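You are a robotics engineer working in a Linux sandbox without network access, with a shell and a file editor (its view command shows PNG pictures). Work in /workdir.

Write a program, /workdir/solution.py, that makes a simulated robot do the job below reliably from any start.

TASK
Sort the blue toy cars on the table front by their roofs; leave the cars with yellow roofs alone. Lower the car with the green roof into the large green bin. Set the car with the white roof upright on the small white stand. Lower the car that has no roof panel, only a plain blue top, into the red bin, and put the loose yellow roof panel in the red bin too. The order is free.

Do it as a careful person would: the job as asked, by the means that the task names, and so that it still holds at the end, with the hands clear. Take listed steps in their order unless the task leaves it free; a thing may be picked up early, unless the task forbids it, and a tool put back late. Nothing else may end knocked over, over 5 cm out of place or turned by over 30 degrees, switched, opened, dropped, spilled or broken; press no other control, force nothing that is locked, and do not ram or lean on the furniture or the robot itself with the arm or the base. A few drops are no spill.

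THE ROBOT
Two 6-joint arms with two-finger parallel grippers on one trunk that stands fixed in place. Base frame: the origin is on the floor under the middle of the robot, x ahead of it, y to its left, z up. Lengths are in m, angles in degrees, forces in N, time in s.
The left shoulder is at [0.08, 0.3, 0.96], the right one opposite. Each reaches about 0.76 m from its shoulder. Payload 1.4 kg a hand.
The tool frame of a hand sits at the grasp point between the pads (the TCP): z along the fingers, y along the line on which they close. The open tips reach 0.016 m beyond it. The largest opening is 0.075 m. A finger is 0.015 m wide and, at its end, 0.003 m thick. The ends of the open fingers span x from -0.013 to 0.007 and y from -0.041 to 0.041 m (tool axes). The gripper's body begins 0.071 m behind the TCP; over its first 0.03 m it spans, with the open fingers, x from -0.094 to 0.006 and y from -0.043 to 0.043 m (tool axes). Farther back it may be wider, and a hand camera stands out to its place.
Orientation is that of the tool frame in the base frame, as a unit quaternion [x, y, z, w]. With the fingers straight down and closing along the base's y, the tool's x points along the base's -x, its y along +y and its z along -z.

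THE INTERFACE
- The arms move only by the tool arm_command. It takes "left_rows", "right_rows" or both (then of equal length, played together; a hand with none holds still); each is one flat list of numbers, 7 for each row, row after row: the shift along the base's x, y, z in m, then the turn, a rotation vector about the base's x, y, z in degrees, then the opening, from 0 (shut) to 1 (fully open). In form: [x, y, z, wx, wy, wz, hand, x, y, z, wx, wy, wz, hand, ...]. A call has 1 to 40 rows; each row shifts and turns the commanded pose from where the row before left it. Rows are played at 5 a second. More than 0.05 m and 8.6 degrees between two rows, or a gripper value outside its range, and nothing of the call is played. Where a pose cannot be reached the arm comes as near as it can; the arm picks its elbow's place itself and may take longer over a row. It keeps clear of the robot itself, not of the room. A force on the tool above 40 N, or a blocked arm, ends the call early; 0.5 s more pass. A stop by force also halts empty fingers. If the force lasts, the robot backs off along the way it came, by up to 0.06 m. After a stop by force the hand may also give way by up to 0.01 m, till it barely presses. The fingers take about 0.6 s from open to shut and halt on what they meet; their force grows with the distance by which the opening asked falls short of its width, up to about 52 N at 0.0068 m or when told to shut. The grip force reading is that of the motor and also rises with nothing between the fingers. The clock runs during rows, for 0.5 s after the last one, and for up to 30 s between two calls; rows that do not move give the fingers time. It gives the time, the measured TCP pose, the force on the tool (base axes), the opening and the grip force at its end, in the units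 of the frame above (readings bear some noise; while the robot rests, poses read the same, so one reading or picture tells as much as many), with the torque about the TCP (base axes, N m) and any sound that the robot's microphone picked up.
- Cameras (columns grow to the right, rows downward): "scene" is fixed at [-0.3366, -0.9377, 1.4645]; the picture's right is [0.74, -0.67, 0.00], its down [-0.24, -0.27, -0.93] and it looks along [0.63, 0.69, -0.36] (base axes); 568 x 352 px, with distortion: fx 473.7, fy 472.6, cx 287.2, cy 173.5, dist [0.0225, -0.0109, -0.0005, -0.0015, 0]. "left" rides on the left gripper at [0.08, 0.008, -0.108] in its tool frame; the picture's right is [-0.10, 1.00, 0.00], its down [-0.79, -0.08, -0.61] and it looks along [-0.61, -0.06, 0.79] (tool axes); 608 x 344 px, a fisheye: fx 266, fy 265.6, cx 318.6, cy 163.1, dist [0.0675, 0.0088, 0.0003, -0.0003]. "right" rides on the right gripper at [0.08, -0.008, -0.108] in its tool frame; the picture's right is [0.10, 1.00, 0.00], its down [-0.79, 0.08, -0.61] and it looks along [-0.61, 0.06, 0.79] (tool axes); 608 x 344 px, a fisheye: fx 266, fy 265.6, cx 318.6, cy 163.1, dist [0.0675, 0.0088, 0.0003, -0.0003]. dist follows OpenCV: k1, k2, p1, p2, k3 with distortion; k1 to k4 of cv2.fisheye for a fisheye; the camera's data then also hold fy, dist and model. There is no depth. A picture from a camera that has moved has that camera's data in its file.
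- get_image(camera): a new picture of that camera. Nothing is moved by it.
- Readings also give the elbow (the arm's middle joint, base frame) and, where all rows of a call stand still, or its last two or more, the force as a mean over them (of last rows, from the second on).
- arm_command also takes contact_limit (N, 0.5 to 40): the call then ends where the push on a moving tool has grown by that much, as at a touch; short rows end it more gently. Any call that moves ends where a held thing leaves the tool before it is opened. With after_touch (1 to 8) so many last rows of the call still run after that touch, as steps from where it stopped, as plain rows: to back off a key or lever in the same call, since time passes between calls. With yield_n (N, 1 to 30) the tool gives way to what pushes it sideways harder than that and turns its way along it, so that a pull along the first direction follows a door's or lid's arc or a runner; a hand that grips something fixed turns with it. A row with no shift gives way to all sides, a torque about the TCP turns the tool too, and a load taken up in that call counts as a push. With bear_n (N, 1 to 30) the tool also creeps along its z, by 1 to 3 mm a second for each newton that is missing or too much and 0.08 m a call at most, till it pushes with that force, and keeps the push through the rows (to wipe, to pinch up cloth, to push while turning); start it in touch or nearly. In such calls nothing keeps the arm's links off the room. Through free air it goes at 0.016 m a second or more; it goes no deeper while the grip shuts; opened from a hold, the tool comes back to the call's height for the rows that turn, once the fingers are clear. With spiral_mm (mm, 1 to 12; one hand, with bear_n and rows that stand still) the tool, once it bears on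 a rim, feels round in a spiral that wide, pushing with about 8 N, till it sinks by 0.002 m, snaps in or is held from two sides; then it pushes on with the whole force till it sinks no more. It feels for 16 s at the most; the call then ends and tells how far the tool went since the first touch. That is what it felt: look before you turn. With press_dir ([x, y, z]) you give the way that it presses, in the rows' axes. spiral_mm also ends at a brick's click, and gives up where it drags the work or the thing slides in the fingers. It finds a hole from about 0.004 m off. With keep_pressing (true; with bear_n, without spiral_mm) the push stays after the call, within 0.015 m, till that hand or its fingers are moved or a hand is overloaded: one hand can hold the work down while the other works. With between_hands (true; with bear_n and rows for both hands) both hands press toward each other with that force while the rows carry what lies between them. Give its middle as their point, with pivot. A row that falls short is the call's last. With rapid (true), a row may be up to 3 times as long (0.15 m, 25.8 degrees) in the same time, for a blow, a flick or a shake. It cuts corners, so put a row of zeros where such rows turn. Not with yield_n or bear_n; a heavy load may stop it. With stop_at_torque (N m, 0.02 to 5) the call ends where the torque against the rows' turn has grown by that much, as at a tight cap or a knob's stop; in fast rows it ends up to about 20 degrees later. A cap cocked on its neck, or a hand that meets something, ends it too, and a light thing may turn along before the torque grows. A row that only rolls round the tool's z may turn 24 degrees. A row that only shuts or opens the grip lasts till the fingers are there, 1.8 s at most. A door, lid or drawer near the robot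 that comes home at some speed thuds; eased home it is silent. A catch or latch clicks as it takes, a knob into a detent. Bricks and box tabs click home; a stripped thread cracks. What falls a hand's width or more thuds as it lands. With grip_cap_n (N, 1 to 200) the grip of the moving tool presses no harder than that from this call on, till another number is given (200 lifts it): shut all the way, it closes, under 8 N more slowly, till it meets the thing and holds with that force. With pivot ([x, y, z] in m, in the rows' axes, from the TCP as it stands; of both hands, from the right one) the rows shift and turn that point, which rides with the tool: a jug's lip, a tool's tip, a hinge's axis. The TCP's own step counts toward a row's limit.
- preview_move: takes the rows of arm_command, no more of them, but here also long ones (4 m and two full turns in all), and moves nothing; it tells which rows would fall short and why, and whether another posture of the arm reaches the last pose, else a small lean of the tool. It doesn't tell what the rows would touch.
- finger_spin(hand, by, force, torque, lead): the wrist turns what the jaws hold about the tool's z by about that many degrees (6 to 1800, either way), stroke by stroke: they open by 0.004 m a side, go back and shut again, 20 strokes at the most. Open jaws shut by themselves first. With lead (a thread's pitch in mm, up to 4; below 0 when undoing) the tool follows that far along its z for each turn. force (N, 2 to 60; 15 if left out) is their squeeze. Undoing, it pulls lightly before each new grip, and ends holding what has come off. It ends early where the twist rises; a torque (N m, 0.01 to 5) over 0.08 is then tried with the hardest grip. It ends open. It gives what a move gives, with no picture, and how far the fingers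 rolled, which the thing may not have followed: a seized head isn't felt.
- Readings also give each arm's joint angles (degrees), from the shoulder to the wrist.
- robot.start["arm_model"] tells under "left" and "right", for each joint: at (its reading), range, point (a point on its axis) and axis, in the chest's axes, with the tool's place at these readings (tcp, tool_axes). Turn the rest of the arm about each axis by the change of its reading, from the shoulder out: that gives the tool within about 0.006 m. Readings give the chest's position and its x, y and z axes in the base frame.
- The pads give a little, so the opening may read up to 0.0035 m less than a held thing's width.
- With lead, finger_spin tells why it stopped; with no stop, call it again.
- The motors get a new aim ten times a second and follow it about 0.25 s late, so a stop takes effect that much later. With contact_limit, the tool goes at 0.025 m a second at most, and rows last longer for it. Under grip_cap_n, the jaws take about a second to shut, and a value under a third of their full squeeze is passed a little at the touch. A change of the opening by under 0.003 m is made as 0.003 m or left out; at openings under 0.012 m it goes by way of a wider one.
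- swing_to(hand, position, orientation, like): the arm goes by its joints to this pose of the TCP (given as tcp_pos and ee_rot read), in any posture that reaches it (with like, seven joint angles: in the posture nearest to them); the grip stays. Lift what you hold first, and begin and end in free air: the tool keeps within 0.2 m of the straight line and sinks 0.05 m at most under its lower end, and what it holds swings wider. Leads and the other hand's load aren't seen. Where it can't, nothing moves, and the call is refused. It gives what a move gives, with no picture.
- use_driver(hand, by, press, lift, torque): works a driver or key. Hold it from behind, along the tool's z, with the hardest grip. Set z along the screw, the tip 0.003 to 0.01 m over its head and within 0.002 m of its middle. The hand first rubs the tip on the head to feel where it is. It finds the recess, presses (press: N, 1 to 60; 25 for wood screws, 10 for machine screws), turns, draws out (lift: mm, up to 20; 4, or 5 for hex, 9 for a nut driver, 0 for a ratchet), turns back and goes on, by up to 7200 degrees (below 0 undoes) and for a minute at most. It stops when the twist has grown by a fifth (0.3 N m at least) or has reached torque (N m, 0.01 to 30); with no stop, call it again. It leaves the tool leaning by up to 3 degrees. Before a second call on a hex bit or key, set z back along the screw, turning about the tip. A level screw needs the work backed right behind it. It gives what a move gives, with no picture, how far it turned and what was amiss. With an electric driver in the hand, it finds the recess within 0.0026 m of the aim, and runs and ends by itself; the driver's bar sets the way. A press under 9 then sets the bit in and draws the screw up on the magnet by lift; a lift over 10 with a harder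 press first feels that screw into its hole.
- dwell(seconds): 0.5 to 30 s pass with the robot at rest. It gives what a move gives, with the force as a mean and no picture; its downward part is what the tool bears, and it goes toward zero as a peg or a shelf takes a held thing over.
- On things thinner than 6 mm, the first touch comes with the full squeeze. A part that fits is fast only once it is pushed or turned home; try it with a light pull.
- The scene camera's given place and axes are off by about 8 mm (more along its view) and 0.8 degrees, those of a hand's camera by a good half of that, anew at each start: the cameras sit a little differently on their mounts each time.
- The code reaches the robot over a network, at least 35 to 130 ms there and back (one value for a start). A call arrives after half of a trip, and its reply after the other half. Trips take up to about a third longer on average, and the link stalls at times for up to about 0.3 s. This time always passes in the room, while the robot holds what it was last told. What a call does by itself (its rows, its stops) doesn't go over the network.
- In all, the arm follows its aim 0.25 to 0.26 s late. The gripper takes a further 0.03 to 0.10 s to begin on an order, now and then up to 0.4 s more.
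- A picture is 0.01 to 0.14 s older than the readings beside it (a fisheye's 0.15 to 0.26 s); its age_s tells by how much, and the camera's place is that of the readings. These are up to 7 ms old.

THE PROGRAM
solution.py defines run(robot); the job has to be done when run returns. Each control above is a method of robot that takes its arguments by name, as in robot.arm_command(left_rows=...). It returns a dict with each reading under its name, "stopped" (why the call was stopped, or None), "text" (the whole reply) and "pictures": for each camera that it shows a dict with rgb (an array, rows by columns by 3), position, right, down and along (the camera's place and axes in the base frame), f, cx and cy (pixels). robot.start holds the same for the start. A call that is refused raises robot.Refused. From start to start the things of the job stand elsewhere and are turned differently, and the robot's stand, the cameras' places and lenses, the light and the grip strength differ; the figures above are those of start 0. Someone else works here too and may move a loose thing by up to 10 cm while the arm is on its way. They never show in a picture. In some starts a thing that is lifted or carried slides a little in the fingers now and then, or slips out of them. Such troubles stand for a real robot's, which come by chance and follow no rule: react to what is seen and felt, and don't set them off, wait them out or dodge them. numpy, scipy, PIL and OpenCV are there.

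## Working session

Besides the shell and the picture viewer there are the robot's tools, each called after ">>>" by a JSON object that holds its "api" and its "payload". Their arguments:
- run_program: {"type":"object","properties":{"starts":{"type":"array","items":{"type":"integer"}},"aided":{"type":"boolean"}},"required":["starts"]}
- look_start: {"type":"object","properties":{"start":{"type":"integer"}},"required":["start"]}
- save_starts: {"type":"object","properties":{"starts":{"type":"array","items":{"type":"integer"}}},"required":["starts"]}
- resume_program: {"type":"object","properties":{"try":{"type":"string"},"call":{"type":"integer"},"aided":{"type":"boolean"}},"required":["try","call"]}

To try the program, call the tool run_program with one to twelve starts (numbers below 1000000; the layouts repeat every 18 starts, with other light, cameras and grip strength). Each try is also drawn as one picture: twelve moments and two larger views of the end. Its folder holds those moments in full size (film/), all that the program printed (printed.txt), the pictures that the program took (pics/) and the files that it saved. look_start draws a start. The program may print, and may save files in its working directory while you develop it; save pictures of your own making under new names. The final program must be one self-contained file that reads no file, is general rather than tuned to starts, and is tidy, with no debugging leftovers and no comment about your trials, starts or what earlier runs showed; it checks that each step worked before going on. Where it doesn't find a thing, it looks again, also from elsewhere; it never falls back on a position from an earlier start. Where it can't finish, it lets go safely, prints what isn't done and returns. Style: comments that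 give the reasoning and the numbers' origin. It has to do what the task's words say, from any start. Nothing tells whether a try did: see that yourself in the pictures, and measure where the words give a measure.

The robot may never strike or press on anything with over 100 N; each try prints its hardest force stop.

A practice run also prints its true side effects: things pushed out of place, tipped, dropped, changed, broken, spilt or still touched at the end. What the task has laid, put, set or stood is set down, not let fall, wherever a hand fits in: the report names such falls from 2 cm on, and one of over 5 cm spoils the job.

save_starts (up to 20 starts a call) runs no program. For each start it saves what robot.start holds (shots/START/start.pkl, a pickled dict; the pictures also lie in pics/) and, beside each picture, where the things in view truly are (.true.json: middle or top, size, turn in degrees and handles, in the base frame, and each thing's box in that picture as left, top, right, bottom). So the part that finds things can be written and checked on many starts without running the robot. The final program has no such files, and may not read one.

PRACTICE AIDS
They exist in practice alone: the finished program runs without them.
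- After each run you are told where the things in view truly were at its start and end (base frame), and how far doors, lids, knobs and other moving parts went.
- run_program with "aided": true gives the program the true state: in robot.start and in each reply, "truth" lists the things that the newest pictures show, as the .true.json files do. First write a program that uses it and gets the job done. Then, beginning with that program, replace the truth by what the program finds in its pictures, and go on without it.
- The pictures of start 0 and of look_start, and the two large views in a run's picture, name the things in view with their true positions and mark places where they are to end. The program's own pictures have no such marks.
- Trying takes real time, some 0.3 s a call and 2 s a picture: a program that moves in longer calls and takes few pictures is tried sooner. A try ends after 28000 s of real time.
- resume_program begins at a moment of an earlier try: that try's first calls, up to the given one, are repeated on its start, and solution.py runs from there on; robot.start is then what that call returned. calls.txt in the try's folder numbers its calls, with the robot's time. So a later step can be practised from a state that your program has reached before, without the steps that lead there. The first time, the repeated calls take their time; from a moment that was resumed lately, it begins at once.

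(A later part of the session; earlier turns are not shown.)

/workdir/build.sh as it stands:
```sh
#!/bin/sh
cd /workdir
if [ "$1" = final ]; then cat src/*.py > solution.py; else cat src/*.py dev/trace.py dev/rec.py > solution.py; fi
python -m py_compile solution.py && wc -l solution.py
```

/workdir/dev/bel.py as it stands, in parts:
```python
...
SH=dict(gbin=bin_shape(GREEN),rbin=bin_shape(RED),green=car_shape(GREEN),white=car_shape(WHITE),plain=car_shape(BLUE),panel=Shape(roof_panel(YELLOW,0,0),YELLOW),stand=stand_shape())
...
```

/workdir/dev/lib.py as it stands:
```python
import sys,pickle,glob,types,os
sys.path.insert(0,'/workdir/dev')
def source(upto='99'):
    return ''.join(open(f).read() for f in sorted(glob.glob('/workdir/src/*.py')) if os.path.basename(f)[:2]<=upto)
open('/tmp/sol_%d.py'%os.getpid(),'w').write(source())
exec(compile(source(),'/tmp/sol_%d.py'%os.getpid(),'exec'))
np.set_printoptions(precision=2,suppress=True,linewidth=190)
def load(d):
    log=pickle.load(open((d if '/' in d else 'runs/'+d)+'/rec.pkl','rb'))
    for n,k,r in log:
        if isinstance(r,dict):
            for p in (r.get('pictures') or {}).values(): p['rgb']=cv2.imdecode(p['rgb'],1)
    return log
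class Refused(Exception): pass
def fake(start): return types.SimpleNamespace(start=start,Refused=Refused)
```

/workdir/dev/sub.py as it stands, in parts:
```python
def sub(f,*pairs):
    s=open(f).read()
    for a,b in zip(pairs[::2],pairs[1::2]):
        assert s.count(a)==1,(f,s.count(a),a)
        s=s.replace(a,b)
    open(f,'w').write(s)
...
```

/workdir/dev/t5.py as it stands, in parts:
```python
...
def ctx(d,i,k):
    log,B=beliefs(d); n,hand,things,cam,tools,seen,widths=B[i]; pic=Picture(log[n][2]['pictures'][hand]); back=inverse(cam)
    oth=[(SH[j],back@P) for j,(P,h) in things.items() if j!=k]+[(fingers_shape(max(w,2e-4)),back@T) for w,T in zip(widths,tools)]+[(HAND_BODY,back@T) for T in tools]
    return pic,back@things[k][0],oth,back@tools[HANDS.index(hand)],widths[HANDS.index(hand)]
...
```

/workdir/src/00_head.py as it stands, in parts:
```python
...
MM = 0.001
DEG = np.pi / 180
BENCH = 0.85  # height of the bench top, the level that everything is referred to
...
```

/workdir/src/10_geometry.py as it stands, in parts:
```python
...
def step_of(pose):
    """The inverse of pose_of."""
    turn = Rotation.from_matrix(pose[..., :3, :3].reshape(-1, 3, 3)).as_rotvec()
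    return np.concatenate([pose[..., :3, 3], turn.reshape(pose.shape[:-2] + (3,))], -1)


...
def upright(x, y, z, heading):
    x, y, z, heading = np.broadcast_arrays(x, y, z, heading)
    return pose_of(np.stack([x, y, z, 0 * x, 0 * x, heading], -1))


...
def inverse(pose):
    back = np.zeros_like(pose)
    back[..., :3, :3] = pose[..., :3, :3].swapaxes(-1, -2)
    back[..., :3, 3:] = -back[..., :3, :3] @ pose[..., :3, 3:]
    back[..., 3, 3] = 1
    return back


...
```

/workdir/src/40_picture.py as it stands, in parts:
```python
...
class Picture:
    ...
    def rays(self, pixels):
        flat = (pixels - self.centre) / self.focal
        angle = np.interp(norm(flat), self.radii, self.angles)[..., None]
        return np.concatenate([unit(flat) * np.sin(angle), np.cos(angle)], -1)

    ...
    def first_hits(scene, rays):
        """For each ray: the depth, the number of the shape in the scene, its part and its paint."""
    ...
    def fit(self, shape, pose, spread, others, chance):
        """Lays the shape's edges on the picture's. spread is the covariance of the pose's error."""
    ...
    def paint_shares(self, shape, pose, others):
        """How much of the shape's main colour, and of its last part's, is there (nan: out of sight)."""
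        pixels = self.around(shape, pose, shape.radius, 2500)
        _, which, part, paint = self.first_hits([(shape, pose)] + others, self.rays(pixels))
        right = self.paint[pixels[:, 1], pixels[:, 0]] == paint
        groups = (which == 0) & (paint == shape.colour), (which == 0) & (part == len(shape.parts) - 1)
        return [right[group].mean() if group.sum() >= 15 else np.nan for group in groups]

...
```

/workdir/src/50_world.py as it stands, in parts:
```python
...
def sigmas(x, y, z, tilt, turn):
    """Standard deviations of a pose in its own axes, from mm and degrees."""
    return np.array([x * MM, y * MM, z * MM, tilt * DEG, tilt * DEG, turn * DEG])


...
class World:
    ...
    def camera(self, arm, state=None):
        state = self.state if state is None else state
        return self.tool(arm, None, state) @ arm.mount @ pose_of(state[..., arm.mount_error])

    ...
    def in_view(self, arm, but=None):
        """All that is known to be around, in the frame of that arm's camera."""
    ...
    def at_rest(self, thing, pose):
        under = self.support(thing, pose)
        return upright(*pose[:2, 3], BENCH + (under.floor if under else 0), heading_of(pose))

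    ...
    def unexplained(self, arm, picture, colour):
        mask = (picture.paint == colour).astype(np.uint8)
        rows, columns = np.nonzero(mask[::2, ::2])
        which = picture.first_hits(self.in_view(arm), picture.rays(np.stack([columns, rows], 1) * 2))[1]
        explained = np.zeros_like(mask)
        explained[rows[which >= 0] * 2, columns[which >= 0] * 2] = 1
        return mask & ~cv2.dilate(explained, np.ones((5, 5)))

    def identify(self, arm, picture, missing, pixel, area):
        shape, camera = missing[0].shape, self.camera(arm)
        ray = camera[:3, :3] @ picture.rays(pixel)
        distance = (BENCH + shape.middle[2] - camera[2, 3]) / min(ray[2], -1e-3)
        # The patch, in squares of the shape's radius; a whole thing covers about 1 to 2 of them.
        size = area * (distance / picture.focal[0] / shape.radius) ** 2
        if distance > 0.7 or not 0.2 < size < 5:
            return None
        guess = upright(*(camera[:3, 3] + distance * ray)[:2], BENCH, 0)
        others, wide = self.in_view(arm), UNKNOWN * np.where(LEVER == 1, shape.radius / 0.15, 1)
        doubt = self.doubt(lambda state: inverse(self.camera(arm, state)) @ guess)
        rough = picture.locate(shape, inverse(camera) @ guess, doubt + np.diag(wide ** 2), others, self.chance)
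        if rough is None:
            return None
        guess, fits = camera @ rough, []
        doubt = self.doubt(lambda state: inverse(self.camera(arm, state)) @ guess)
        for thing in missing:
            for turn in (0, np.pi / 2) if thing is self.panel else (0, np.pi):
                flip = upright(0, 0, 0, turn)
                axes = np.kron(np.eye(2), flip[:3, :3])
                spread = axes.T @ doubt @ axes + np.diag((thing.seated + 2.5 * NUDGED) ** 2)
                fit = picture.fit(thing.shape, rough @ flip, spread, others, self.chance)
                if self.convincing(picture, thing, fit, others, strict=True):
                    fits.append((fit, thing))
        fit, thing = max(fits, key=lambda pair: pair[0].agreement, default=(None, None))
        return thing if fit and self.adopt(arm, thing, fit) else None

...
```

```bash
cd /workdir && ls runs | tail -30 && cat dev/tips.py dev/moves.py dev/mkres.py dev/trace.py dev/rec.py /tmp/test1.py; export OMP_NUM_THREADS=1; python dev/tips.py plain 022_start19 022_start28 2>&1 | head -80
```

```text
015_start1
015_start2
015_start4
015_start5
015_start6
015_start7
015_start8
015_start9
016_start4
017_start4
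018_start4
019_start4
020_start1
020_start10
020_start12
020_start13
020_start15
020_start16
020_start17
020_start47
021_start10
022_start19
022_start22
022_start24
022_start25
022_start28
022_start32
022_start35
022_start40
023_start19
import sys; sys.path.insert(0,'/workdir/dev')
from bel import *
# fingertip height in the car before the grip and while held, from the believed tool and the believed / true car
for d in sys.argv[2:]:
  log,B=beliefs(d); k=sys.argv[1]; out=[]
  for i,(n,hand,things,cam,tools,seen,widths) in enumerate(B):
    if k not in things: continue
    held=things[k][1]==hand; nxt=i+1<len(B) and B[i+1][2].get(k,(0,0))[1]==hand
    if not(held or nxt): continue
    h=HANDS.index(hand); P=things[k][0]; L=inverse(P)@tools[h]; tips=moved(L,TIP*[1,widths[h],1])/MM
    c=moved(P,np.array([[0,0,0.0345]]))[0]; T=[t['centre'] for t in (log[n][2].get('truth') or []) if t['name']=='toy car']
    e=min((np.array(t)-c for t in T),key=norm)[2]/MM if T else np.nan
    out.append(('%.0f(%+.0f)w%.0f'%(tips[:,2].min(),e,widths[h]/MM)) if held else '| #%d lean %.0f x %.0f z %.1f:'%(i,np.arccos(-L[2,2])/DEG,tips[:,0].mean(),tips[:,2].min()))
  print(d,*out)
import sys; sys.path.insert(0,'/workdir/dev')
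from bel import *
# true and believed places of one thing over the looks: moves.py run thing a b
log,B=beliefs(sys.argv[1]); k=sys.argv[2]
for i in range(int(sys.argv[3]),min(len(B),int(sys.argv[4])+1)):
    n,hand,things,cam,tools,seen,widths=B[i]
    if k not in things: print(i,'unknown'); continue
    P=things[k][0]; c=moved(P,SH[k].middle[None])[0]
    T=[t for t in (log[n][2].get('truth') or []) if t['name']=={'gbin':'good parts bin','rbin':'reject bin','stand':'car stand','panel':'car roof'}.get(k,'toy car')]
    t=min(T,key=lambda t:norm(np.array(t.get('centre',t.get('top')))-c)) if T else None
    print(i,hand[0],k in seen,things[k][1],(c/MM).round(),'hd %.0f tilt %.0f'%(heading_of(P)/DEG,np.arccos(P[2,2])/DEG),'true',t and (np.array(t.get('centre',t.get('top')))/MM,t.get('yaw',90)-90,t.get('tilt')))
# mkres.py RUN [test file]: a dev build that can begin in the middle of that run
import sys,pickle,glob,subprocess
st=pickle.load(open(sorted(glob.glob('/workdir/runs/'+sys.argv[1]+'*'))[0]+'/rec.pkl','rb'))[0][2]
subprocess.run('/workdir/build.sh',stdout=subprocess.DEVNULL)
s=open('/workdir/solution.py').read()
s=s.replace('''    rec = _Rec(robot)
''','''    class _R:
        def __getattr__(s,n): return getattr(robot,n)
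    r=_R(); st=dict(robot.dwell(seconds=0.5)); st['arm_model']=%r
    st['pictures']={h:robot.get_image(camera=h)['pictures'][h] for h in HANDS}; r.start=st
    rec = _Rec(r)
'''%(st['arm_model'],))
if len(sys.argv)>2: s+=open(sys.argv[2]).read()
open('/workdir/solution.py','w').write(s)

# ---- development only: a trace of the main steps
def _short(w): return {w.green_bin:'gbin',w.red_bin:'rbin',w.green_car:'green',w.white_car:'white',w.plain_car:'plain',w.panel:'panel',w.stand:'stand'}
_LOG=[]
def _log(*a):
    _LOG.append(' '.join(str(x) for x in a)); open('trace.txt','w').write('\n'.join(_LOG)+'\n')
_look=World.look
def look(w,arm):
    seen=_look(w,arm); S=_short(w); n=len(w.robot.log)-1
    w.robot.beliefs.append((n,arm.hand,{S[t]:(w.pose(t),t.holder and t.holder.hand) for t in w.known()},w.camera(arm),[w.tool(a) for a in w.arms],[S[t] for t in seen],[a.width for a in w.arms]))
    _log('  look#%d call %d'%(len(w.robot.beliefs)-1,n),arm.hand[0],'tcp',np.round(w.tool(arm)[:3,3],3),'w %.1f'%(arm.width/MM),*[S[t] for t in seen]); return seen
World.look=look
_best=best_plan
def best_plan(w,thing,a,b):
    p=_best(w,thing,a,b)
    if p.arm: L=inverse(p.grip.frame)@p.grasp; _log('plan',_short(w)[thing],p.arm.hand,'cost %.0f width %.0f lean %.0f'%(p.cost,p.grip.width/MM,np.arctan2(L[0,2],-L[2,2])/DEG),'bench'*a.on_bench,'->','bench'*b.on_bench)
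    else: _log('plan',_short(w)[thing],None)
    return p
World.look=look
_ti=Trouble.__init__
def _tinit(s,*a): _ti(s,*a); _log('TROUBLE',*a)
Trouble.__init__=_tinit
for _n in('take','set_down'):
    def _wrap(f,n):
        def g(s,thing,*a,**k): _log(n.upper(),_short(s.world)[thing]); return f(s,thing,*a,**k)
        return g
    setattr(Job,_n,_wrap(getattr(Job,_n),_n))


# ---- development only: records every call and reply
import pickle as _pickle, traceback as _tb, time as _time
np.set_printoptions(precision=3, suppress=True, linewidth=170)
class _Rec:
    def __init__(s, robot):
        s.beliefs = []; s._r = robot; s.Refused = robot.Refused; s.start = robot.start; s.log = [('start', {}, s._pack(robot.start))]
    def _pack(s, r):
        r = dict(r)
        if r.get('pictures'):
            r['pictures'] = {c: {**p, 'rgb': cv2.imencode('.png', p['rgb'])[1]} for c, p in r['pictures'].items()}
        return r
    def __getattr__(s, name):
        f = getattr(s._r, name)
        def call(**k):
            try: r = f(**k)
            except s.Refused as e:
                s.log.append((name, k, ('refused', str(e)))); raise
            s.log.append((name, k, s._pack(r))); return r
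        return call
_run = run
def run(robot):
    rec = _Rec(robot)
    try: _run(rec)
    except Exception: _tb.print_exc()
    _pickle.dump(rec.log, open('rec.pkl', 'wb')); _pickle.dump(rec.beliefs, open('beliefs.pkl', 'wb'))

def _jrun(self):
    w=self.world; self.survey(); self.inspect(w.red_bin)
    w.plain_car.last_place=w.pose(w.red_bin)[:3,3]
    self.inspect(w.plain_car)
    p=best_plan(w,w.plain_car,exactly(w.pose(w.plain_car)),site_in(w,w.red_bin))
    print(p.cost); p.cost=min(p.cost,399)
    try: self.move(w.plain_car,p,w.red_bin)
    except Trouble as t: print(t)
    self.finish()
Job.run=_jrun
022_start19 | #21 lean 59 x -12 z 57.4: 47(-1)w55 47(-5)w50 52(-0)w50 52(-1)w50 52(-0)w50 | #34 lean 49 x -13 z 58.0: 52(-0)w50 54(+1)w50 54(+1)w50 54(+1)w50 | #88 lean 55 x -14 z 59.1: 57(+0)w50 57(+1)w50 57(+1)w50 57(+1)w50 | #96 lean 52 x -12 z 59.0: 51(-1)w50 56(-1)w50 56(-2)w50 56(-2)w50 | #103 lean 42 x -11 z 57.6: 50(-3)w50
022_start28 | #21 lean 29 x -15 z 57.8: 49(-0)w51 49(-2)w51 49(-3)w51 49(-4)w51 | #39 lean 31 x -17 z 56.8: 48(-3)w51 48(-5)w51 55(-4)w50 55(-1)w50 55(-1)w50 | #48 lean 33 x -17 z 57.6: 48(-1)w51 48(-8)w50 52(-2)w50 52(-1)w50 53(-0)w50 | #57 lean 33 x -16 z 57.5: 49(-1)w51 48(-1)w51 48(-1)w51 48(-0)w51
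```

```bash
cd /workdir && cat runs/022_start19/trace.txt | cut -c1-140; cat runs/022_start19/printed.txt; cat dev/calls.py dev/bel.py dev/crop.py
```

```text
  look#0 call 4 l tcp [0.265 0.378 1.122] w 74.9 rbin plain green
  look#1 call 6 l tcp [0.311 0.233 1.142] w 74.9 rbin plain green
  look#2 call 8 l tcp [0.313 0.044 1.118] w 74.9 rbin plain green gbin
  look#3 call 10 l tcp [0.484 0.077 1.069] w 74.9 rbin gbin plain green stand
  look#4 call 13 r tcp [ 0.268 -0.377  1.128] w 74.9 gbin green plain white
  look#5 call 15 r tcp [ 0.308 -0.234  1.139] w 74.9 gbin white green plain
  look#6 call 17 r tcp [ 0.311 -0.048  1.119] w 74.9 gbin green plain stand
  look#7 call 19 r tcp [ 0.484 -0.073  1.065] w 74.9 gbin green rbin plain stand
  look#8 call 22 r tcp [ 0.506 -0.273  1.052] w 74.9 gbin green
  look#9 call 24 r tcp [ 0.497 -0.119  1.005] w 74.9 gbin green plain
plan green right cost 22 width 57 lean 30  -> 
TAKE green
  look#10 call 27 r tcp [ 0.581 -0.092  0.966] w 74.9 green plain rbin stand panel
  look#11 call 30 r tcp [ 0.581 -0.095  0.925] w 74.9 green plain rbin stand panel
  look#12 call 34 r tcp [ 0.58  -0.098  0.941] w 55.4 green plain rbin stand panel
SET_DOWN green
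  look#13 call 36 r tcp [ 0.599 -0.249  1.075] w 55.4 gbin green stand
  look#14 call 39 r tcp [ 0.592 -0.261  0.952] w 55.4 gbin
  look#15 call 42 r tcp [ 0.59  -0.259  0.929] w 55.4
  look#16 call 45 r tcp [ 0.591 -0.261  0.965] w 67.4 gbin green
  look#17 call 47 r tcp [ 0.509 -0.273  1.054] w 67.4 gbin green
  look#18 call 50 l tcp [0.575 0.406 1.049] w 74.9 rbin
  look#19 call 52 l tcp [0.488 0.152 1.012] w 74.9 rbin plain stand
plan plain left cost 35 width 52 lean 61 bench -> 
plan plain right cost 5 width 52 lean 59  -> bench
TAKE plain
  look#20 call 56 r tcp [0.565 0.115 0.962] w 74.4 plain rbin stand
  look#21 call 58 r tcp [0.564 0.119 0.925] w 74.4 plain rbin stand
  look#22 call 62 r tcp [0.563 0.121 0.935] w 54.7 plain rbin stand
SET_DOWN plain
  look#23 call 64 r tcp [ 0.599 -0.074  0.965] w 50.4 gbin rbin
TROUBLE the car with no roof panel is not in the hand as it should be
  look#24 call 68 r tcp [0.558 0.121 0.942] w 50.4 plain rbin stand
  look#25 call 72 r tcp [0.559 0.125 0.948] w 50.4 plain rbin stand
  look#26 call 75 r tcp [0.558 0.125 0.921] w 50.4 plain rbin stand
  look#27 call 80 l tcp [0.577 0.409 1.052] w 74.9 rbin
  look#28 call 82 l tcp [0.485 0.152 1.008] w 74.9 rbin plain stand
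plan plain left cost 34 width 52 lean 60 bench -> 
plan plain right cost 4 width 52 lean 51  -> bench
TAKE plain
  look#29 call 86 r tcp [0.556 0.116 0.962] w 74.4 plain rbin stand
  look#30 call 88 r tcp [0.557 0.119 0.924] w 74.4 plain rbin stand
TROUBLE the right arm was stopped: stopped in row 4 (right hand): the held thing left the tool; the commanded pose is now the measured one
  look#31 call 98 l tcp [0.575 0.409 1.054] w 74.9 rbin
  look#32 call 100 l tcp [0.477 0.163 1.011] w 74.9 rbin stand plain
plan plain left cost 39 width 52 lean 64 bench -> 
plan plain right cost 3 width 52 lean 50  -> bench
TAKE plain
  look#33 call 104 r tcp [0.551 0.112 0.961] w 74.9 plain rbin stand
  look#34 call 111 r tcp [0.551 0.115 0.924] w 74.9 plain rbin stand
  look#35 call 115 r tcp [0.551 0.115 0.94 ] w 50.2 plain rbin stand
SET_DOWN plain
  look#36 call 117 r tcp [ 0.582 -0.072  0.969] w 50.2 plain gbin rbin stand
  look#37 call 119 r tcp [ 0.58  -0.078  0.94 ] w 50.2 gbin plain rbin stand
  look#38 call 122 r tcp [ 0.578 -0.076  0.92 ] w 50.2 gbin plain rbin stand
  look#39 call 125 r tcp [ 0.578 -0.077  0.957] w 74.9 gbin plain rbin stand
  look#40 call 128 l tcp [0.518 0.106 1.007] w 74.9 plain stand panel
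plan panel left cost 147 width 57 lean 43  -> 
plan panel left cost 47 width 57 lean 47 bench -> 
plan panel left cost 2 width 57 lean 31  -> bench
TAKE panel
  look#41 call 131 l tcp [0.603 0.075 0.916] w 74.9 plain stand panel
  look#42 call 138 l tcp [0.603 0.074 0.874] w 74.9 gbin plain panel
  look#43 call 144 l tcp [0.602 0.075 0.887] w 55.2 plain stand panel
SET_DOWN panel
  look#44 call 146 l tcp [0.516 0.058 0.919] w 55.2 rbin plain stand panel
  look#45 call 150 l tcp [0.515 0.056 0.89 ] w 55.2 rbin plain panel
  look#46 call 153 l tcp [0.515 0.055 0.869] w 55.2 rbin plain panel
  look#47 call 156 l tcp [0.512 0.052 0.906] w 74.9 rbin plain stand panel
plan panel left cost 147 width 57 lean 42  -> 
TAKE panel
  look#48 call 159 l tcp [0.509 0.058 0.914] w 74.9 rbin plain stand panel
  look#49 call 167 l tcp [0.509 0.055 0.875] w 74.9 rbin plain stand panel
  look#50 call 173 l tcp [0.514 0.061 0.888] w 55.2 rbin plain stand panel
SET_DOWN panel
  look#51 call 175 l tcp [0.574 0.306 1.013] w 55.2 rbin panel stand plain gbin
  look#52 call 177 l tcp [0.576 0.301 1.016] w 55.2 rbin gbin panel stand plain
  look#53 call 179 l tcp [0.578 0.298 1.015] w 55.2 rbin stand panel
  look#54 call 181 l tcp [0.593 0.305 0.896] w 55.2 rbin stand panel
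  look#55 call 184 l tcp [0.591 0.306 0.871] w 55.2 rbin panel
  look#56 call 187 l tcp [0.59  0.307 0.908] w 67.2 rbin stand panel
  look#57 call 189 l tcp [0.578 0.407 1.057] w 67.2 rbin
  look#58 call 191 l tcp [0.519 0.316 1.011] w 67.2 rbin panel
plan panel left cost 147 width 57 lean 42  -> 
plan panel left cost 34 width 45 lean 47 bench -> 
plan panel left cost 8 width 57 lean 42  -> bench
TAKE panel
  look#59 call 194 l tcp [0.592 0.307 0.914] w 74.9 rbin stand panel
  look#60 call 196 l tcp [0.593 0.308 0.874] w 74.9 rbin panel
  look#61 call 202 l tcp [0.595 0.309 0.882] w 55.2 rbin panel
SET_DOWN panel
  look#62 call 204 l tcp [0.523 0.044 0.918] w 55.2 gbin plain rbin stand panel
  look#63 call 206 l tcp [0.52  0.044 0.89 ] w 55.2 gbin plain rbin stand panel
  look#64 call 209 l tcp [0.52  0.043 0.868] w 55.2 gbin plain rbin panel
  look#65 call 212 l tcp [0.519 0.043 0.904] w 74.9 gbin plain rbin stand panel
plan panel left cost 145 width 45 lean 43  -> 
TAKE panel
  look#66 call 215 l tcp [0.522 0.059 0.916] w 74.9 plain stand panel
  look#67 call 218 l tcp [0.524 0.062 0.874] w 74.9 plain stand panel
  look#68 call 224 l tcp [0.528 0.062 0.888] w 43.7 plain stand panel
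SET_DOWN panel
  look#69 call 226 l tcp [0.577 0.326 1.029] w 43.7 rbin panel stand
  look#70 call 228 l tcp [0.572 0.307 1.019] w 43.7 rbin panel gbin stand plain
  look#71 call 230 l tcp [0.57  0.295 1.016] w 43.7 rbin stand panel
  look#72 call 232 l tcp [0.592 0.302 0.897] w 43.7 rbin stand panel
  look#73 call 235 l tcp [0.59  0.303 0.873] w 43.7 rbin
  look#74 call 238 l tcp [0.59  0.304 0.907] w 55.7 rbin stand panel
  look#75 call 240 l tcp [0.581 0.407 1.05 ] w 55.7 rbin
  look#76 call 242 l tcp [0.518 0.314 1.006] w 55.7 rbin panel
plan panel left cost 32 width 45 lean 47  -> 
TAKE panel
  look#77 call 245 l tcp [0.596 0.308 0.915] w 74.6 rbin stand panel
  look#78 call 251 l tcp [0.593 0.306 0.871] w 74.6 rbin panel
  look#79 call 257 l tcp [0.599 0.305 0.888] w 43.7 rbin panel
SET_DOWN panel
  look#80 call 260 l tcp [0.73  0.336 1.019] w 43.7 rbin panel
  look#81 call 262 l tcp [0.723 0.369 0.901] w 43.7 rbin
  look#82 call 265 l tcp [0.722 0.366 0.875] w 43.7
  look#83 call 268 l tcp [0.723 0.365 0.91 ] w 55.7 rbin panel
  look#84 call 270 l tcp [0.578 0.407 1.053] w 55.7 rbin panel
  look#85 call 272 l tcp [0.576 0.406 1.053] w 55.7 rbin panel
  look#86 call 275 r tcp [ 0.504 -0.114  1.009] w 74.9 gbin plain stand
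plan plain left cost 78 width 52 lean 54  -> 
plan plain left cost 35 width 52 lean 44 bench -> 
plan plain left cost 4 width 52 lean 54  -> bench
TAKE plain
  look#87 call 279 l tcp [ 0.58  -0.076  0.962] w 74.6 gbin plain rbin stand
  look#88 call 283 l tcp [ 0.581 -0.077  0.925] w 74.6 gbin plain rbin stand
  look#89 call 287 l tcp [ 0.582 -0.08   0.948] w 50.4 gbin plain rbin stand
TROUBLE the fingers have too little of the car with no roof panel
  look#90 call 295 l tcp [ 0.58  -0.078  0.946] w 50.4 plain gbin rbin stand
  look#91 call 302 l tcp [ 0.58  -0.078  0.948] w 50.4 plain gbin rbin stand
  look#92 call 305 l tcp [ 0.583 -0.081  0.925] w 50.4 gbin plain rbin stand
  look#93 call 309 l tcp [0.576 0.408 1.052] w 74.9 rbin panel
  look#94 call 312 r tcp [ 0.501 -0.115  1.006] w 74.9 gbin plain stand
plan plain left cost 78 width 52 lean 55  -> 
plan plain left cost 35 width 52 lean 44 bench -> 
plan plain right cost 3 width 52 lean 52  -> bench
TAKE plain
  look#95 call 315 r tcp [ 0.58  -0.079  0.966] w 74.9 gbin plain rbin stand
  look#96 call 318 r tcp [ 0.58  -0.081  0.925] w 74.9 gbin plain rbin stand
  look#97 call 322 r tcp [ 0.584 -0.083  0.941] w 50.4 plain gbin rbin stand
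SET_DOWN plain
  look#98 call 324 r tcp [0.583 0.065 0.968] w 50.2 plain gbin rbin
  look#99 call 329 r tcp [0.581 0.068 0.938] w 50.2 plain gbin rbin stand
  look#100 call 332 r tcp [0.582 0.07  0.924] w 50.2 plain gbin rbin stand
  look#101 call 335 r tcp [0.579 0.069 0.959] w 74.9 plain gbin rbin stand
plan plain left cost 48 width 52 lean 41  -> 
TAKE plain
  look#102 call 339 l tcp [0.581 0.07  0.968] w 74.9 plain gbin rbin stand
  look#103 call 341 l tcp [0.581 0.069 0.928] w 74.9 plain gbin rbin stand
  look#104 call 345 l tcp [0.584 0.067 0.944] w 50.4 plain gbin rbin stand
SET_DOWN plain
TROUBLE the left arm was stopped: stopped in row 28 (left hand): the held thing left the tool; the commanded pose is now the measured one
  look#105 call 351 l tcp [0.575 0.404 1.055] w 74.9 rbin
  look#106 call 353 l tcp [0.687 0.096 1.005] w 74.9 stand
  look#107 call 356 r tcp [ 0.505 -0.422  1.005] w 74.9 white
plan white None
plan white left cost 66 width 45 lean 72 bench -> 
plan white right cost 9 width 57 lean 65  -> bench
TAKE white
  look#108 call 359 r tcp [ 0.585 -0.422  0.961] w 74.9 gbin white
  look#109 call 367 r tcp [ 0.581 -0.422  0.916] w 74.9 white
  look#110 call 372 r tcp [ 0.584 -0.422  0.922] w 74.9 white
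TROUBLE the right arm was stopped: stopped in row 4 (right hand): the held thing left the tool; the commanded pose is now the measured one
  look#111 call 381 l tcp [0.685 0.096 1.004] w 74.9 stand
  look#112 call 384 r tcp [ 0.489 -0.419  1.006] w 74.6 white
plan white None
plan white left cost 66 width 45 lean 72 bench -> 
plan white right cost 2 width 57 lean 36  -> bench
TAKE white
  look#113 call 387 r tcp [ 0.588 -0.425  0.969] w 74.6 gbin white
  look#114 call 390 r tcp [ 0.59  -0.424  0.926] w 74.6 gbin white
  look#115 call 394 r tcp [ 0.589 -0.423  0.934] w 55.4 gbin white
SET_DOWN white
  look#116 call 396 r tcp [ 0.581 -0.071  0.968] w 55.4 white gbin rbin stand
  look#117 call 398 r tcp [ 0.583 -0.074  0.941] w 55.4 gbin white rbin stand
  look#118 call 400 r tcp [ 0.582 -0.071  0.925] w 55.4 gbin white rbin stand
  look#119 call 403 r tcp [ 0.582 -0.073  0.934] w 55.4 gbin white rbin stand
  look#120 call 406 r tcp [ 0.581 -0.072  0.916] w 55.4 gbin white rbin stand
  look#121 call 409 r tcp [ 0.579 -0.072  0.95 ] w 74.9 gbin white rbin stand
plan white left cost 85 width 45 lean 73  -> 
  look#122 call 411 r tcp [ 0.646 -0.139  1.059] w 74.9 white green stand
TAKE white
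  look#123 call 414 l tcp [ 0.6   -0.051  0.971] w 74.9 white gbin
  look#124 call 422 l tcp [ 0.595 -0.051  0.933] w 74.9 white gbin
  look#125 call 427 l tcp [ 0.594 -0.051  0.93 ] w 74.9 white gbin
  look#126 call 431 l tcp [ 0.6   -0.054  0.949] w 46.8 white gbin
SET_DOWN white
  look#127 call 435 l tcp [0.77  0.068 1.003] w 46.8 white gbin
  look#128 call 436 r tcp [ 0.645 -0.139  1.058] w 74.9 green white stand
  look#129 call 444 l tcp [0.778 0.07  0.97 ] w 46.8 stand white gbin
  look#130 call 445 r tcp [ 0.646 -0.139  1.058] w 74.9 green white
  look#131 call 453 l tcp [0.774 0.068 0.967] w 46.8 stand white gbin
  look#132 call 454 r tcp [ 0.646 -0.139  1.058] w 74.9 green white
  look#133 call 462 l tcp [0.773 0.068 0.966] w 46.8 stand white gbin
  look#134 call 463 r tcp [ 0.646 -0.139  1.057] w 74.9 green white
  look#135 call 466 l tcp [0.771 0.07  0.952] w 46.8 stand white gbin
  look#136 call 469 l tcp [0.769 0.071 0.974] w 74.6 white gbin
  look#137 call 472 l tcp [0.689 0.086 1.004] w 74.6 white
the car with no roof panel is not in the hand as it should be
the right arm was stopped: stopped in row 4 (right hand): the held thing left the tool; the commanded pose is now the measured one
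the fingers have too little of the car with no roof panel
the left arm was stopped: stopped in row 28 (left hand): the held thing left the tool; the commanded pose is now the measured one
the right arm was stopped: stopped in row 4 (right hand): the held thing left the tool; the commanded pose is now the measured one
Done: the car with the green roof to the green bin
Done: the loose yellow roof panel to the red bin
Done: the car with no roof panel to the red bin
Done: the car with the white roof to the white stand
import sys; sys.path.insert(0,'/workdir/dev')
from bel import *
log=load(rundir(sys.argv[1])); a,b=int(sys.argv[2]),int(sys.argv[3])
for i in range(a,b+1):
    n,k,r=log[i]
    if n=='get_image': print(i,'img',k['camera']); continue
    h=[x for x in HANDS if x+'_rows' in k][0]; rows=np.reshape(k[h+'_rows'],(-1,7))
    print(i,'t %.1f'%r['time'],h[0],len(rows),'rows d',(rows[:,:3].sum(0)/MM).round(1),'rot',rows[:,3:6].sum(0).round(1),'op %.2f'%rows[-1,6],'tcp',np.round(np.array(r[h+'_tcp_pos'])/MM,1),'w %.1f g %.0f'%(r[h+'_gripper_width']/MM,r[h+'_gripper_force']),'F',np.round(r[h+'_wrist_force']),(r['stopped'] or '')[:40])
import sys; sys.path.insert(0,'/workdir/dev')
from lib import *
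from ovl import *
SH=dict(gbin=bin_shape(GREEN),rbin=bin_shape(RED),green=car_shape(GREEN),white=car_shape(WHITE),plain=car_shape(BLUE),panel=Shape(roof_panel(YELLOW,0,0),YELLOW),stand=stand_shape())
def rundir(d): return sorted(glob.glob('/workdir/runs/'+d+'*'))[0]
def beliefs(d): d=rundir(d); return load(d),pickle.load(open(d+'/beliefs.pkl','rb'))
if __name__=='__main__':
    # bel.py cols scale run:idx,idx   (negative scale: no overlay)
    cols=int(sys.argv[1]); sc=float(sys.argv[2]); ims=[]
    for a in sys.argv[3:]:
        d,idx=a.split(':'); log,B=beliefs(d)
        for i in map(int,idx.split(',')):
            n,hand,things,cam,tools,seen,widths=B[i]; data=log[n][2]['pictures'][hand]; pic=Picture(data); back=inverse(cam)
            items=[(SH[k],back@P) for k,(P,h) in things.items()]+[(fingers_shape(max(w,2e-4)),back@T) for w,T in zip(widths,tools)]
            im=draw(pic,data['rgb'],items if sc>0 else [],abs(sc),others=[(HAND_BODY,back@T) for T in tools])
            cv2.putText(im,'%s #%d %s %s'%(d,i,hand[0],' '.join(seen)),(5,im.shape[0]-8),0,0.55,(0,255,255),2); ims.append(im)
    sheet(ims,cols)
import sys; sys.path.insert(0,'/workdir/dev')
from bel import *
# crop.py thing cols scale w h run:idx,..   (negative scale: no overlay)
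th=sys.argv[1]; cols=int(sys.argv[2]); sc=float(sys.argv[3]); W,H=int(sys.argv[4]),int(sys.argv[5]); ims=[]
for a in sys.argv[6:]:
    d,idx=a.split(':'); log,B=beliefs(d)
    for i in map(int,idx.split(',')):
        n,hand,things,cam,tools,seen,widths=B[i]; data=log[n][2]['pictures'][hand]; pic=Picture(data); back=inverse(cam)
        items={k:(SH[k],back@P) for k,(P,h) in things.items()}; rob=[(fingers_shape(max(w,2e-4)),back@T) for w,T in zip(widths,tools)]
        im=draw(pic,data['rgb'],[items[th]] if sc>0 else [],abs(sc),others=[v for k,v in items.items() if k!=th]+rob)
        c=(pic.pixels(moved(items[th][1],SH[th].middle[None]))[0]*abs(sc)).astype(int).clip([0,0],im.shape[1::-1])
        im=np.pad(im,((H,H),(W,W),(0,0)))[c[1]+H//2:c[1]+H//2+H,c[0]+W//2:c[0]+W//2+W].copy(); cv2.putText(im,'#%d'%i,(5,18),0,0.6,(0,255,255),2); ims.append(im)
sheet(ims,cols)
```

```bash
cd /workdir && cat dev/sub.py dev/t5.py | head -60; python - <<'E'
import sys; sys.path.insert(0,'/workdir/dev')
from sub import *
sub('50_world.py' if False else 'src/50_world.py',
'''        which = picture.first_hits(self.in_view(arm), picture.rays(np.stack([columns, rows], 1) * 2))[1]
        explained = np.zeros_like(mask)
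        explained[rows[which >= 0] * 2, columns[which >= 0] * 2] = 1
''','''        bearers = [(shape, pose) for shape, pose in self.in_view(arm) if colour in shape.paints]
        hit = picture.first_hits(bearers, picture.rays(np.stack([columns, rows], 1) * 2))[1] >= 0
        explained = np.zeros_like(mask)
        explained[rows[hit] * 2, columns[hit] * 2] = 1
''',
'''        guess = upright(*(camera[:3, 3] + distance * ray)[:2], BENCH, 0)
        others, wide''','''        guess = self.at_rest(missing[0], upright(*(camera[:3, 3] + distance * ray)[:2], BENCH, 0))
        others, wide''')
E
```

```text
def sub(f,*pairs):
    s=open(f).read()
    for a,b in zip(pairs[::2],pairs[1::2]):
        assert s.count(a)==1,(f,s.count(a),a)
        s=s.replace(a,b)
    open(f,'w').write(s)
def cut(f,a,b,new):
    s=open(f).read(); assert s.count(a)==1,(s.count(a),a); i=s.index(a); j=s.index(b,i) if b else len(s)
    open(f,'w').write(s[:i]+new+s[j:])
import sys; sys.path.insert(0,'/workdir/dev')
from bel import *
rng=np.random.default_rng(0)
def ctx(d,i,k):
    log,B=beliefs(d); n,hand,things,cam,tools,seen,widths=B[i]; pic=Picture(log[n][2]['pictures'][hand]); back=inverse(cam)
    oth=[(SH[j],back@P) for j,(P,h) in things.items() if j!=k]+[(fingers_shape(max(w,2e-4)),back@T) for w,T in zip(widths,tools)]+[(HAND_BODY,back@T) for T in tools]
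    return pic,back@things[k][0],oth,back@tools[HANDS.index(hand)],widths[HANDS.index(hand)]
if __name__=='__main__':
  for d,I in (('015_start4',[44,45,46,48,50]),('014_start14',[22,23,24]),('015_start7',[55,56,58]),('015_start9',[53,54,55]),('015_start5',[22,23])):
    for i in I:
        pic,P,oth,T,w=ctx(d,i,'plain'); f=pic.fit(SH['plain'],P,np.diag(sigmas(5,5,5,5,5)**2),oth,rng)
        if f is None: continue
        L=inverse(f.pose)@T; tips=moved(L,TIP*[1,w,1])/MM
        print(d,i,'%.2f'%f.agreement,'tips z',tips[:,2].round(1),'x %.1f'%tips[:,0].mean(),'lean %.1f'%np.degrees(np.arctan2(L[0,2],-L[2,2])),'w %.1f'%(w/MM))
  for d,i in (('015_start1',36),('015_start1',46),('015_start1',66),('014_start14',36),('015_start1',34)):
    pic,P,oth,T,w=ctx(d,i,'panel'); px=pic.around(SH['panel'],P,0.04,2500); _,wh,_,_=pic.first_hits([(SH['panel'],P)]+oth,pic.rays(px))
    hsv=cv2.cvtColor(pic.rgb+6,cv2.COLOR_RGB2HSV)[px[:,1],px[:,0]]; hsv[:,0]=(hsv[:,0]+180)%360-180
    print(d,i,'panel',np.percentile(hsv[wh==0],[10,50,90],axis=0).T.round(2).tolist(),'bin hue',np.percentile(hsv[wh>0,0],[10,50,90,99]).round())
```

```bash
cd /workdir && python dev/mkres.py 022_start19 /tmp/test1.py && python -m py_compile solution.py && sed -n 345,353p runs/022_start19/calls.txt | cut -c1-200
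```

```text
345 595.8 s get_image
346 602.8 s arm_command
347 604.2 s arm_command
348 605.7 s arm_command
349 607.6 s arm_command
350 611.3 s arm_command
351 611.5 s get_image
352 614.4 s arm_command
353 614.5 s get_image
```

>>> {"api": "resume_program", "payload": {"try": "022_start19", "call": 350, "aided": true}}

```text
start 19: the program ran to its end; ended at 671 s after 39 calls; force stops 0; side effects: car was dropped, not set down; toy car was let fall 12 cm into its place; picture: runs/024_start19/film.png
truly, at the start (base frame, m): toy car middle [0.575, -0.095, 0.885], turned -90.0 degrees; good parts bin middle [0.604, -0.255, 0.912], turned 90.0 degrees; toy car middle [0.575, -0.42, 0.885], turned -90.0 degrees; car stand top [0.787, 0.042, 0.888], turned -35.0 degrees; toy car middle [0.561, 0.118, 0.888], turned -24.0 degrees; reject bin middle [0.682, 0.392, 0.912], turned 44.0 degrees; car roof middle [0.588, 0.06, 0.853], turned -90.0 degrees; rear right wheel middle [0.548, 0.179, 0.867], turned to -4.7 degrees (shut 0.0, open 360.0); roof screw middle [0.572, 0.142, 0.914], turned -24.0 degrees; front right wheel middle [0.507, 0.088, 0.873], turned to -0.7 degrees (shut 0.0, open 360.0); bonnet screw middle [0.548, 0.089, 0.899], turned -24.0 degrees; rear left wheel middle [0.615, 0.149, 0.867], turned to -0.9 degrees (shut 0.0, open 360.0); front left wheel middle [0.526, -0.457, 0.867], turned to 0.0 degrees (shut 0.0, open 360.0); front left wheel middle [0.574, 0.058, 0.873], turned to 11.6 degrees (shut 0.0, open 360.0); car roof middle [0.592, -0.42, 0.911], turned -90.0 degrees; bonnet screw middle [0.542, -0.095, 0.893], turned -90.0 degrees
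truly, at the end (base frame, m): toy car middle [0.589, -0.266, 0.889], turned -88.0 degrees; good parts bin middle [0.604, -0.255, 0.912], turned 90.0 degrees; toy car middle [0.575, -0.42, 0.885], turned -90.0 degrees; car stand top [0.787, 0.042, 0.888], turned -35.0 degrees; toy car middle [0.709, 0.388, 0.889], turned -138.0 degrees; reject bin middle [0.677, 0.399, 0.912], turned 44.0 degrees; front right wheel middle [0.526, -0.383, 0.867], turned to 0.0 degrees (shut 0.0, open 360.0); car roof middle [0.606, -0.265, 0.915], turned -88.0 degrees; front left wheel middle [0.526, -0.457, 0.867], turned to 0.0 degrees (shut 0.0, open 360.0); car roof middle [0.592, -0.42, 0.911], turned -90.0 degrees
truly, parts that move: rear right wheel turns from 0 (shut) to 360 (open) degrees: -4.7 at the start, -4.7 to 0 on the way, -2.6 at the end; front right wheel turns from 0 (shut) to 360 (open) degrees: -0.7 at the start, -0.7 to 71.6 on the way, 0 at the end; rear left wheel turns from 0 (shut) to 360 (open) degrees: -0.9 at the start, -0.9 to 0.3 on the way, 0.3 at the end; front left wheel turns from 0 (shut) to 360 (open) degrees: 0 at the start, 0 to 0 on the way, 0 at the end; front left wheel turns from 0 (shut) to 360 (open) degrees: 11.6 at the start, 11.6 to 11.6 on the way, 11.6 at the end; front left wheel turns from 0 (shut) to 360 (open) degrees: 0.1 at the start, 0.1 to 0.1 on the way, 0.1 at the end; rear left wheel turns from 0 (shut) to 360 (open) degrees: -1.4 at the start, -1.4 to -1.4 on the way, -1.4 at the end; front left wheel turns from 0 (shut) to 360 (open) degrees: 0.3 at the start, 0.3 to 0.3 on the way, 0.3 at the end
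398.90336961674177
the car with no roof panel is not where it was
NOT done: the car with the green roof to the green bin
NOT done: the loose yellow roof panel to the red bin
NOT done: the car with no roof panel to the red bin
NOT done: the car with the white roof to the white stand
```

```bash
cd /workdir && grep -n -i "TROUBLE" runs/01[5-9]_start4/trace.txt | cut -c1-170; python dev/tips.py plain 015_start4; ls runs/019_start4 runs/019_start4/film; cat runs/019_start4/printed.txt | head
```

```text
runs/015_start4/trace.txt:72:TROUBLE the right arm was stopped: stopped in row 4 (right hand): the held thing left the tool; the commanded pose is now the measured one
runs/015_start4/trace.txt:81:TROUBLE the right arm was stopped: stopped in row 10 (right hand): the held thing left the tool; the commanded pose is now the measured one
runs/015_start4/trace.txt:99:TROUBLE the car with the white roof was not found
runs/015_start4/trace.txt:117:TROUBLE the car with the white roof was not found
runs/018_start4/trace.txt:19:TROUBLE the right arm was stopped: stopped in row 3 (right hand): the held thing left the tool; the commanded pose is now the measured one
runs/019_start4/trace.txt:49:TROUBLE the car with the white roof was not found
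runs/019_start4/trace.txt:67:TROUBLE the car with the white roof was not found
runs/019_start4/trace.txt:85:TROUBLE the car with the white roof was not found
015_start4 | #21 lean 26 x -15 z 57.3: 49(+0)w50 49(-2)w50 49(+3)w50 49(+1)w50 | #44 lean 26 x -15 z 60.2: 52(-1)w50 54(-2)w50 57(-0)w50 60(-0)w50
runs/019_start4:
beliefs.pkl
calls.txt
film
film.png
pics
printed.txt
rec.pkl
solution.py
trace.txt

runs/019_start4/film:
00_284s.png
01_301s.png
02_334s.png
03_351s.png
04_371s.png
05_394s.png
06_440s.png
07_465s.png
08_493s.png
09_522s.png
10_583s.png
11_600s.png
0 0.962 55.5 True 50.1 31.8
1 0.978 55.5 True 50.2 32.0
2 0.992 55.5 True 50.1 32.1
3 1.009 55.5 True 50.0 31.9
4 1.024 55.5 True 50.1 32.1
5 1.039 55.5 True 50.0 31.8
6 1.054 55.5 True 49.8 31.8
7 1.069 55.5 True 49.8 31.8
8 1.084 55.5 True 50.0 31.9
9 1.1 55.5 True 50.0 32.0
```

```bash
cd /workdir && sed -n 66,100p runs/015_start4/trace.txt | cut -c1-120; python dev/bel.py 2 -1.3 015_start4:62,63,64,65
```

```text
  look#52 call 144 r tcp [ 0.399 -0.41   1.008] w 67.6 white green stand
plan white right cost 9 width 57 lean 68  -> 
  look#53 call 147 l tcp [0.596 0.187 1.02 ] w 62.3 rbin stand
TAKE white
  look#54 call 150 r tcp [ 0.471 -0.419  0.961] w 74.9 gbin white
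  look#55 call 153 r tcp [ 0.468 -0.422  0.92 ] w 74.9 gbin white
TROUBLE the right arm was stopped: stopped in row 4 (right hand): the held thing left the tool; the commanded pose is no
  look#56 call 161 r tcp [ 0.405 -0.416  1.008] w 74.9 green stand white
plan white right cost 9 width 57 lean 67  -> 
  look#57 call 164 l tcp [0.596 0.187 1.022] w 62.3 rbin stand
TAKE white
  look#58 call 167 r tcp [ 0.476 -0.42   0.96 ] w 74.9 gbin white
  look#59 call 169 r tcp [ 0.472 -0.422  0.921] w 74.9 gbin white
  look#60 call 173 r tcp [ 0.479 -0.423  0.938] w 55.5 white gbin
SET_DOWN white
TROUBLE the right arm was stopped: stopped in row 10 (right hand): the held thing left the tool; the commanded pose is n
  look#61 call 179 r tcp [ 0.416 -0.416  1.007] w 74.9 green stand
  look#62 call 182 l tcp [ 0.397 -0.246  1.055] w 62.3
  look#63 call 185 r tcp [ 0.416 -0.417  1.007] w 74.9 green stand
  look#64 call 187 r tcp [ 0.381 -0.419  1.006] w 74.9 gbin green stand
  look#65 call 189 r tcp [ 0.349 -0.319  1.01 ] w 74.9 gbin green stand
  look#66 call 191 r tcp [ 0.528 -0.414  1.007] w 74.9 gbin green stand
  look#67 call 193 r tcp [ 0.54  -0.28   1.011] w 74.9 gbin green
  look#68 call 195 r tcp [ 0.365 -0.199  1.021] w 74.9 gbin green
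  look#69 call 197 r tcp [ 0.543 -0.217  1.017] w 74.9 gbin green stand
  look#70 call 199 r tcp [ 0.387 -0.066  1.007] w 74.9 gbin green rbin plain
  look#71 call 201 r tcp [ 0.553 -0.065  1.002] w 74.9 stand
  look#72 call 204 l tcp [0.381 0.188 1.015] w 62.3 rbin gbin plain
  look#73 call 206 l tcp [0.552 0.185 1.01 ] w 62.3 gbin stand
  look#74 call 208 l tcp [0.354 0.293 1.014] w 62.3 rbin gbin plain stand
  look#75 call 210 l tcp [0.549 0.265 1.014] w 62.3 rbin
  look#76 call 212 l tcp [0.345 0.437 1.018] w 62.3 rbin plain
  look#77 call 214 l tcp [0.508 0.424 1.026] w 62.3 rbin plain
TROUBLE the car with the white roof was not found
  look#78 call 217 r tcp [ 0.415 -0.419  1.009] w 74.9 green stand
```

View /workdir/v/a.png

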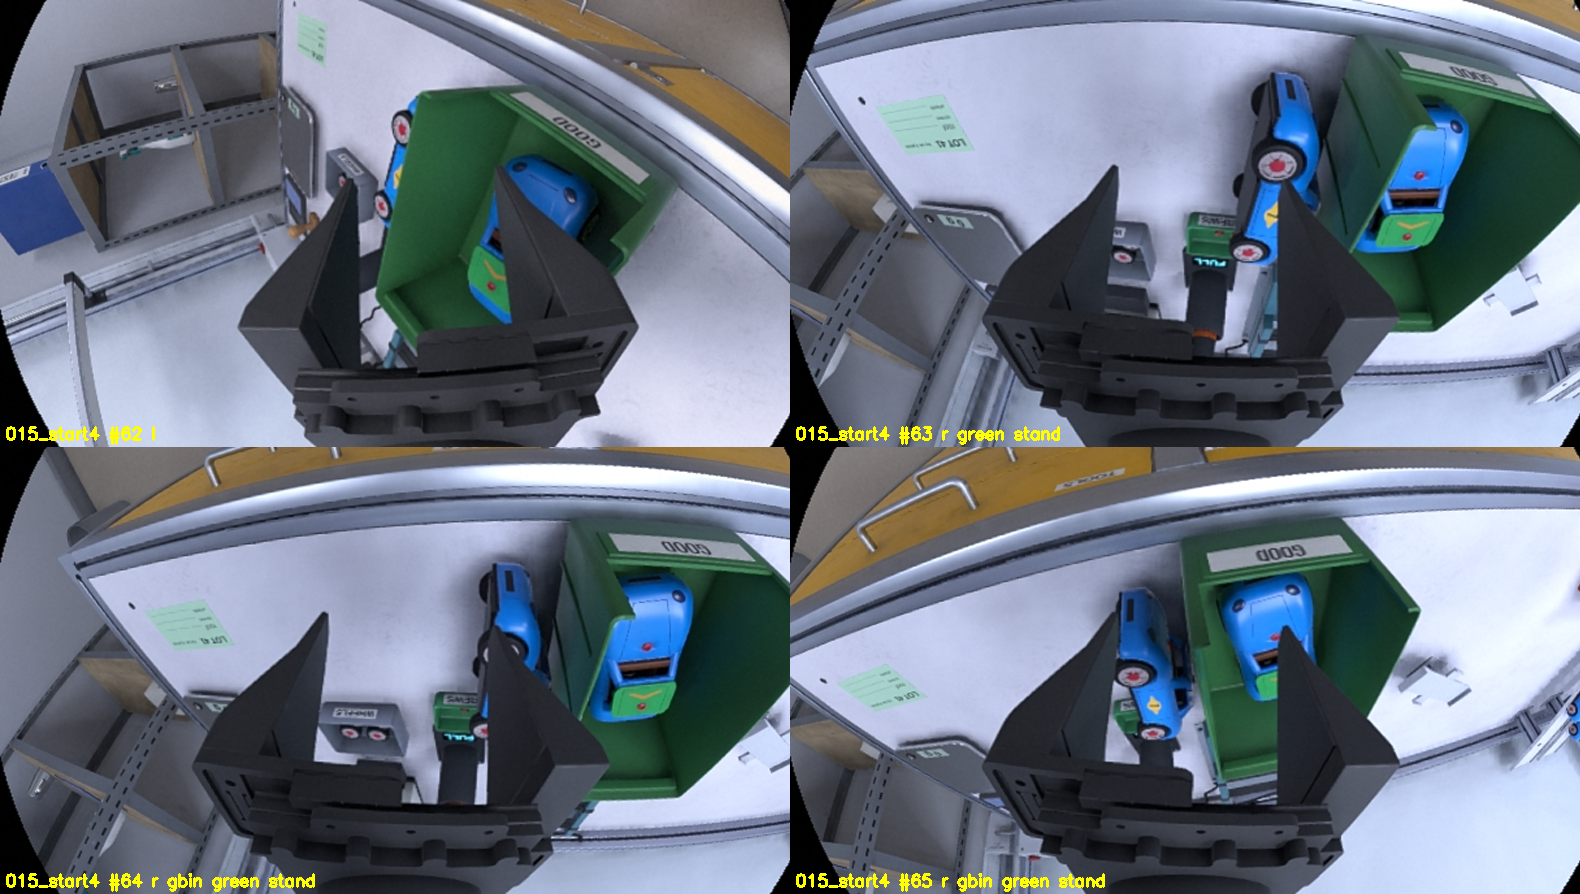

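```bash
cd /workdir && export OMP_NUM_THREADS=1; python dev/bel.py 2 1.25 022_start19:23,24 022_start28:41,49; cat > /tmp/a.py <<'E'
import sys; sys.path.insert(0,'/workdir/dev')
from t5 import *
for d,i in (('022_start19',23),('022_start28',41),('022_start28',49)):
    pic,P,oth,T,w=ctx(d,i,'plain')
    for sg in (sigmas(2.5,2.5,2.5,3,3),sigmas(6,6,6,7.5,7.5),np.array([5*MM,1*MM,6*MM,2*DEG,12*DEG,2*DEG])):
      for rep in range(2):
        f=pic.fit(SH['plain'],P,np.diag(sg**2),oth,rng)
        print(d,i,'%.2f %d'%(f.agreement,f.points),np.round(pic.paint_shares(SH['plain'],f.pose,oth),2),(step_of(inverse(P)@f.pose)/[MM,MM,MM,DEG,DEG,DEG]).round(1))
E
python /tmp/a.py
```

```text
022_start19 23 0.93 230 [0.95  nan] [ 2.5 -0.6 -4.7 -0.5  1.7 -0.9]
022_start19 23 0.93 229 [0.95  nan] [ 2.5 -0.6 -4.7 -0.6  1.7 -0.9]
022_start19 23 0.92 228 [0.94  nan] [ 2.6 -0.6 -4.8 -0.6  1.7 -0.9]
022_start19 23 0.92 228 [0.94  nan] [ 2.6 -0.6 -4.8 -0.6  1.7 -0.9]
022_start19 23 0.93 229 [0.94  nan] [ 2.6 -0.5 -4.7 -0.4  1.7 -1. ]
022_start19 23 0.93 229 [0.94  nan] [ 2.6 -0.5 -4.7 -0.4  1.7 -1. ]
022_start28 41 0.79 147 [0.87 0.42] [-8.8  1.  -3.5  1.1  7.5 -0.2]
022_start28 41 0.79 146 [0.87 0.42] [-8.8  1.  -3.6  1.2  7.5 -0.2]
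022_start28 41 0.76 141 [0.88 0.44] [-9.9  1.6 -4.4  1.4  8.7  0.4]
022_start28 41 0.76 142 [0.88 0.44] [-9.9  1.5 -4.4  1.4  8.7  0.3]
022_start28 41 0.82 150 [0.88 0.45] [-9.8  0.7 -4.5  1.   8.7 -0.4]
022_start28 41 0.81 149 [0.88 0.44] [-9.8  0.7 -4.5  1.   8.7 -0.4]
022_start28 49 0.93 173 [0.92 0.79] [ 0.2 -0.3  0.2 -0.1 -0.3 -0.2]
022_start28 49 0.91 169 [0.91 0.79] [ 0.2 -0.1  0.2 -0.1 -0.2 -0.1]
022_start28 49 0.91 168 [0.91 0.79] [ 0.1 -0.2  0.2 -0.2 -0.2 -0.1]
022_start28 49 0.91 168 [0.91 0.79] [ 0.1 -0.2  0.2 -0.2 -0.2 -0.1]
022_start28 49 0.91 170 [0.91 0.79] [ 0.1 -0.1  0.2 -0.1 -0.2 -0.1]
022_start28 49 0.92 172 [0.91 0.79] [ 0.2 -0.1  0.2 -0.1 -0.2 -0.1]
```

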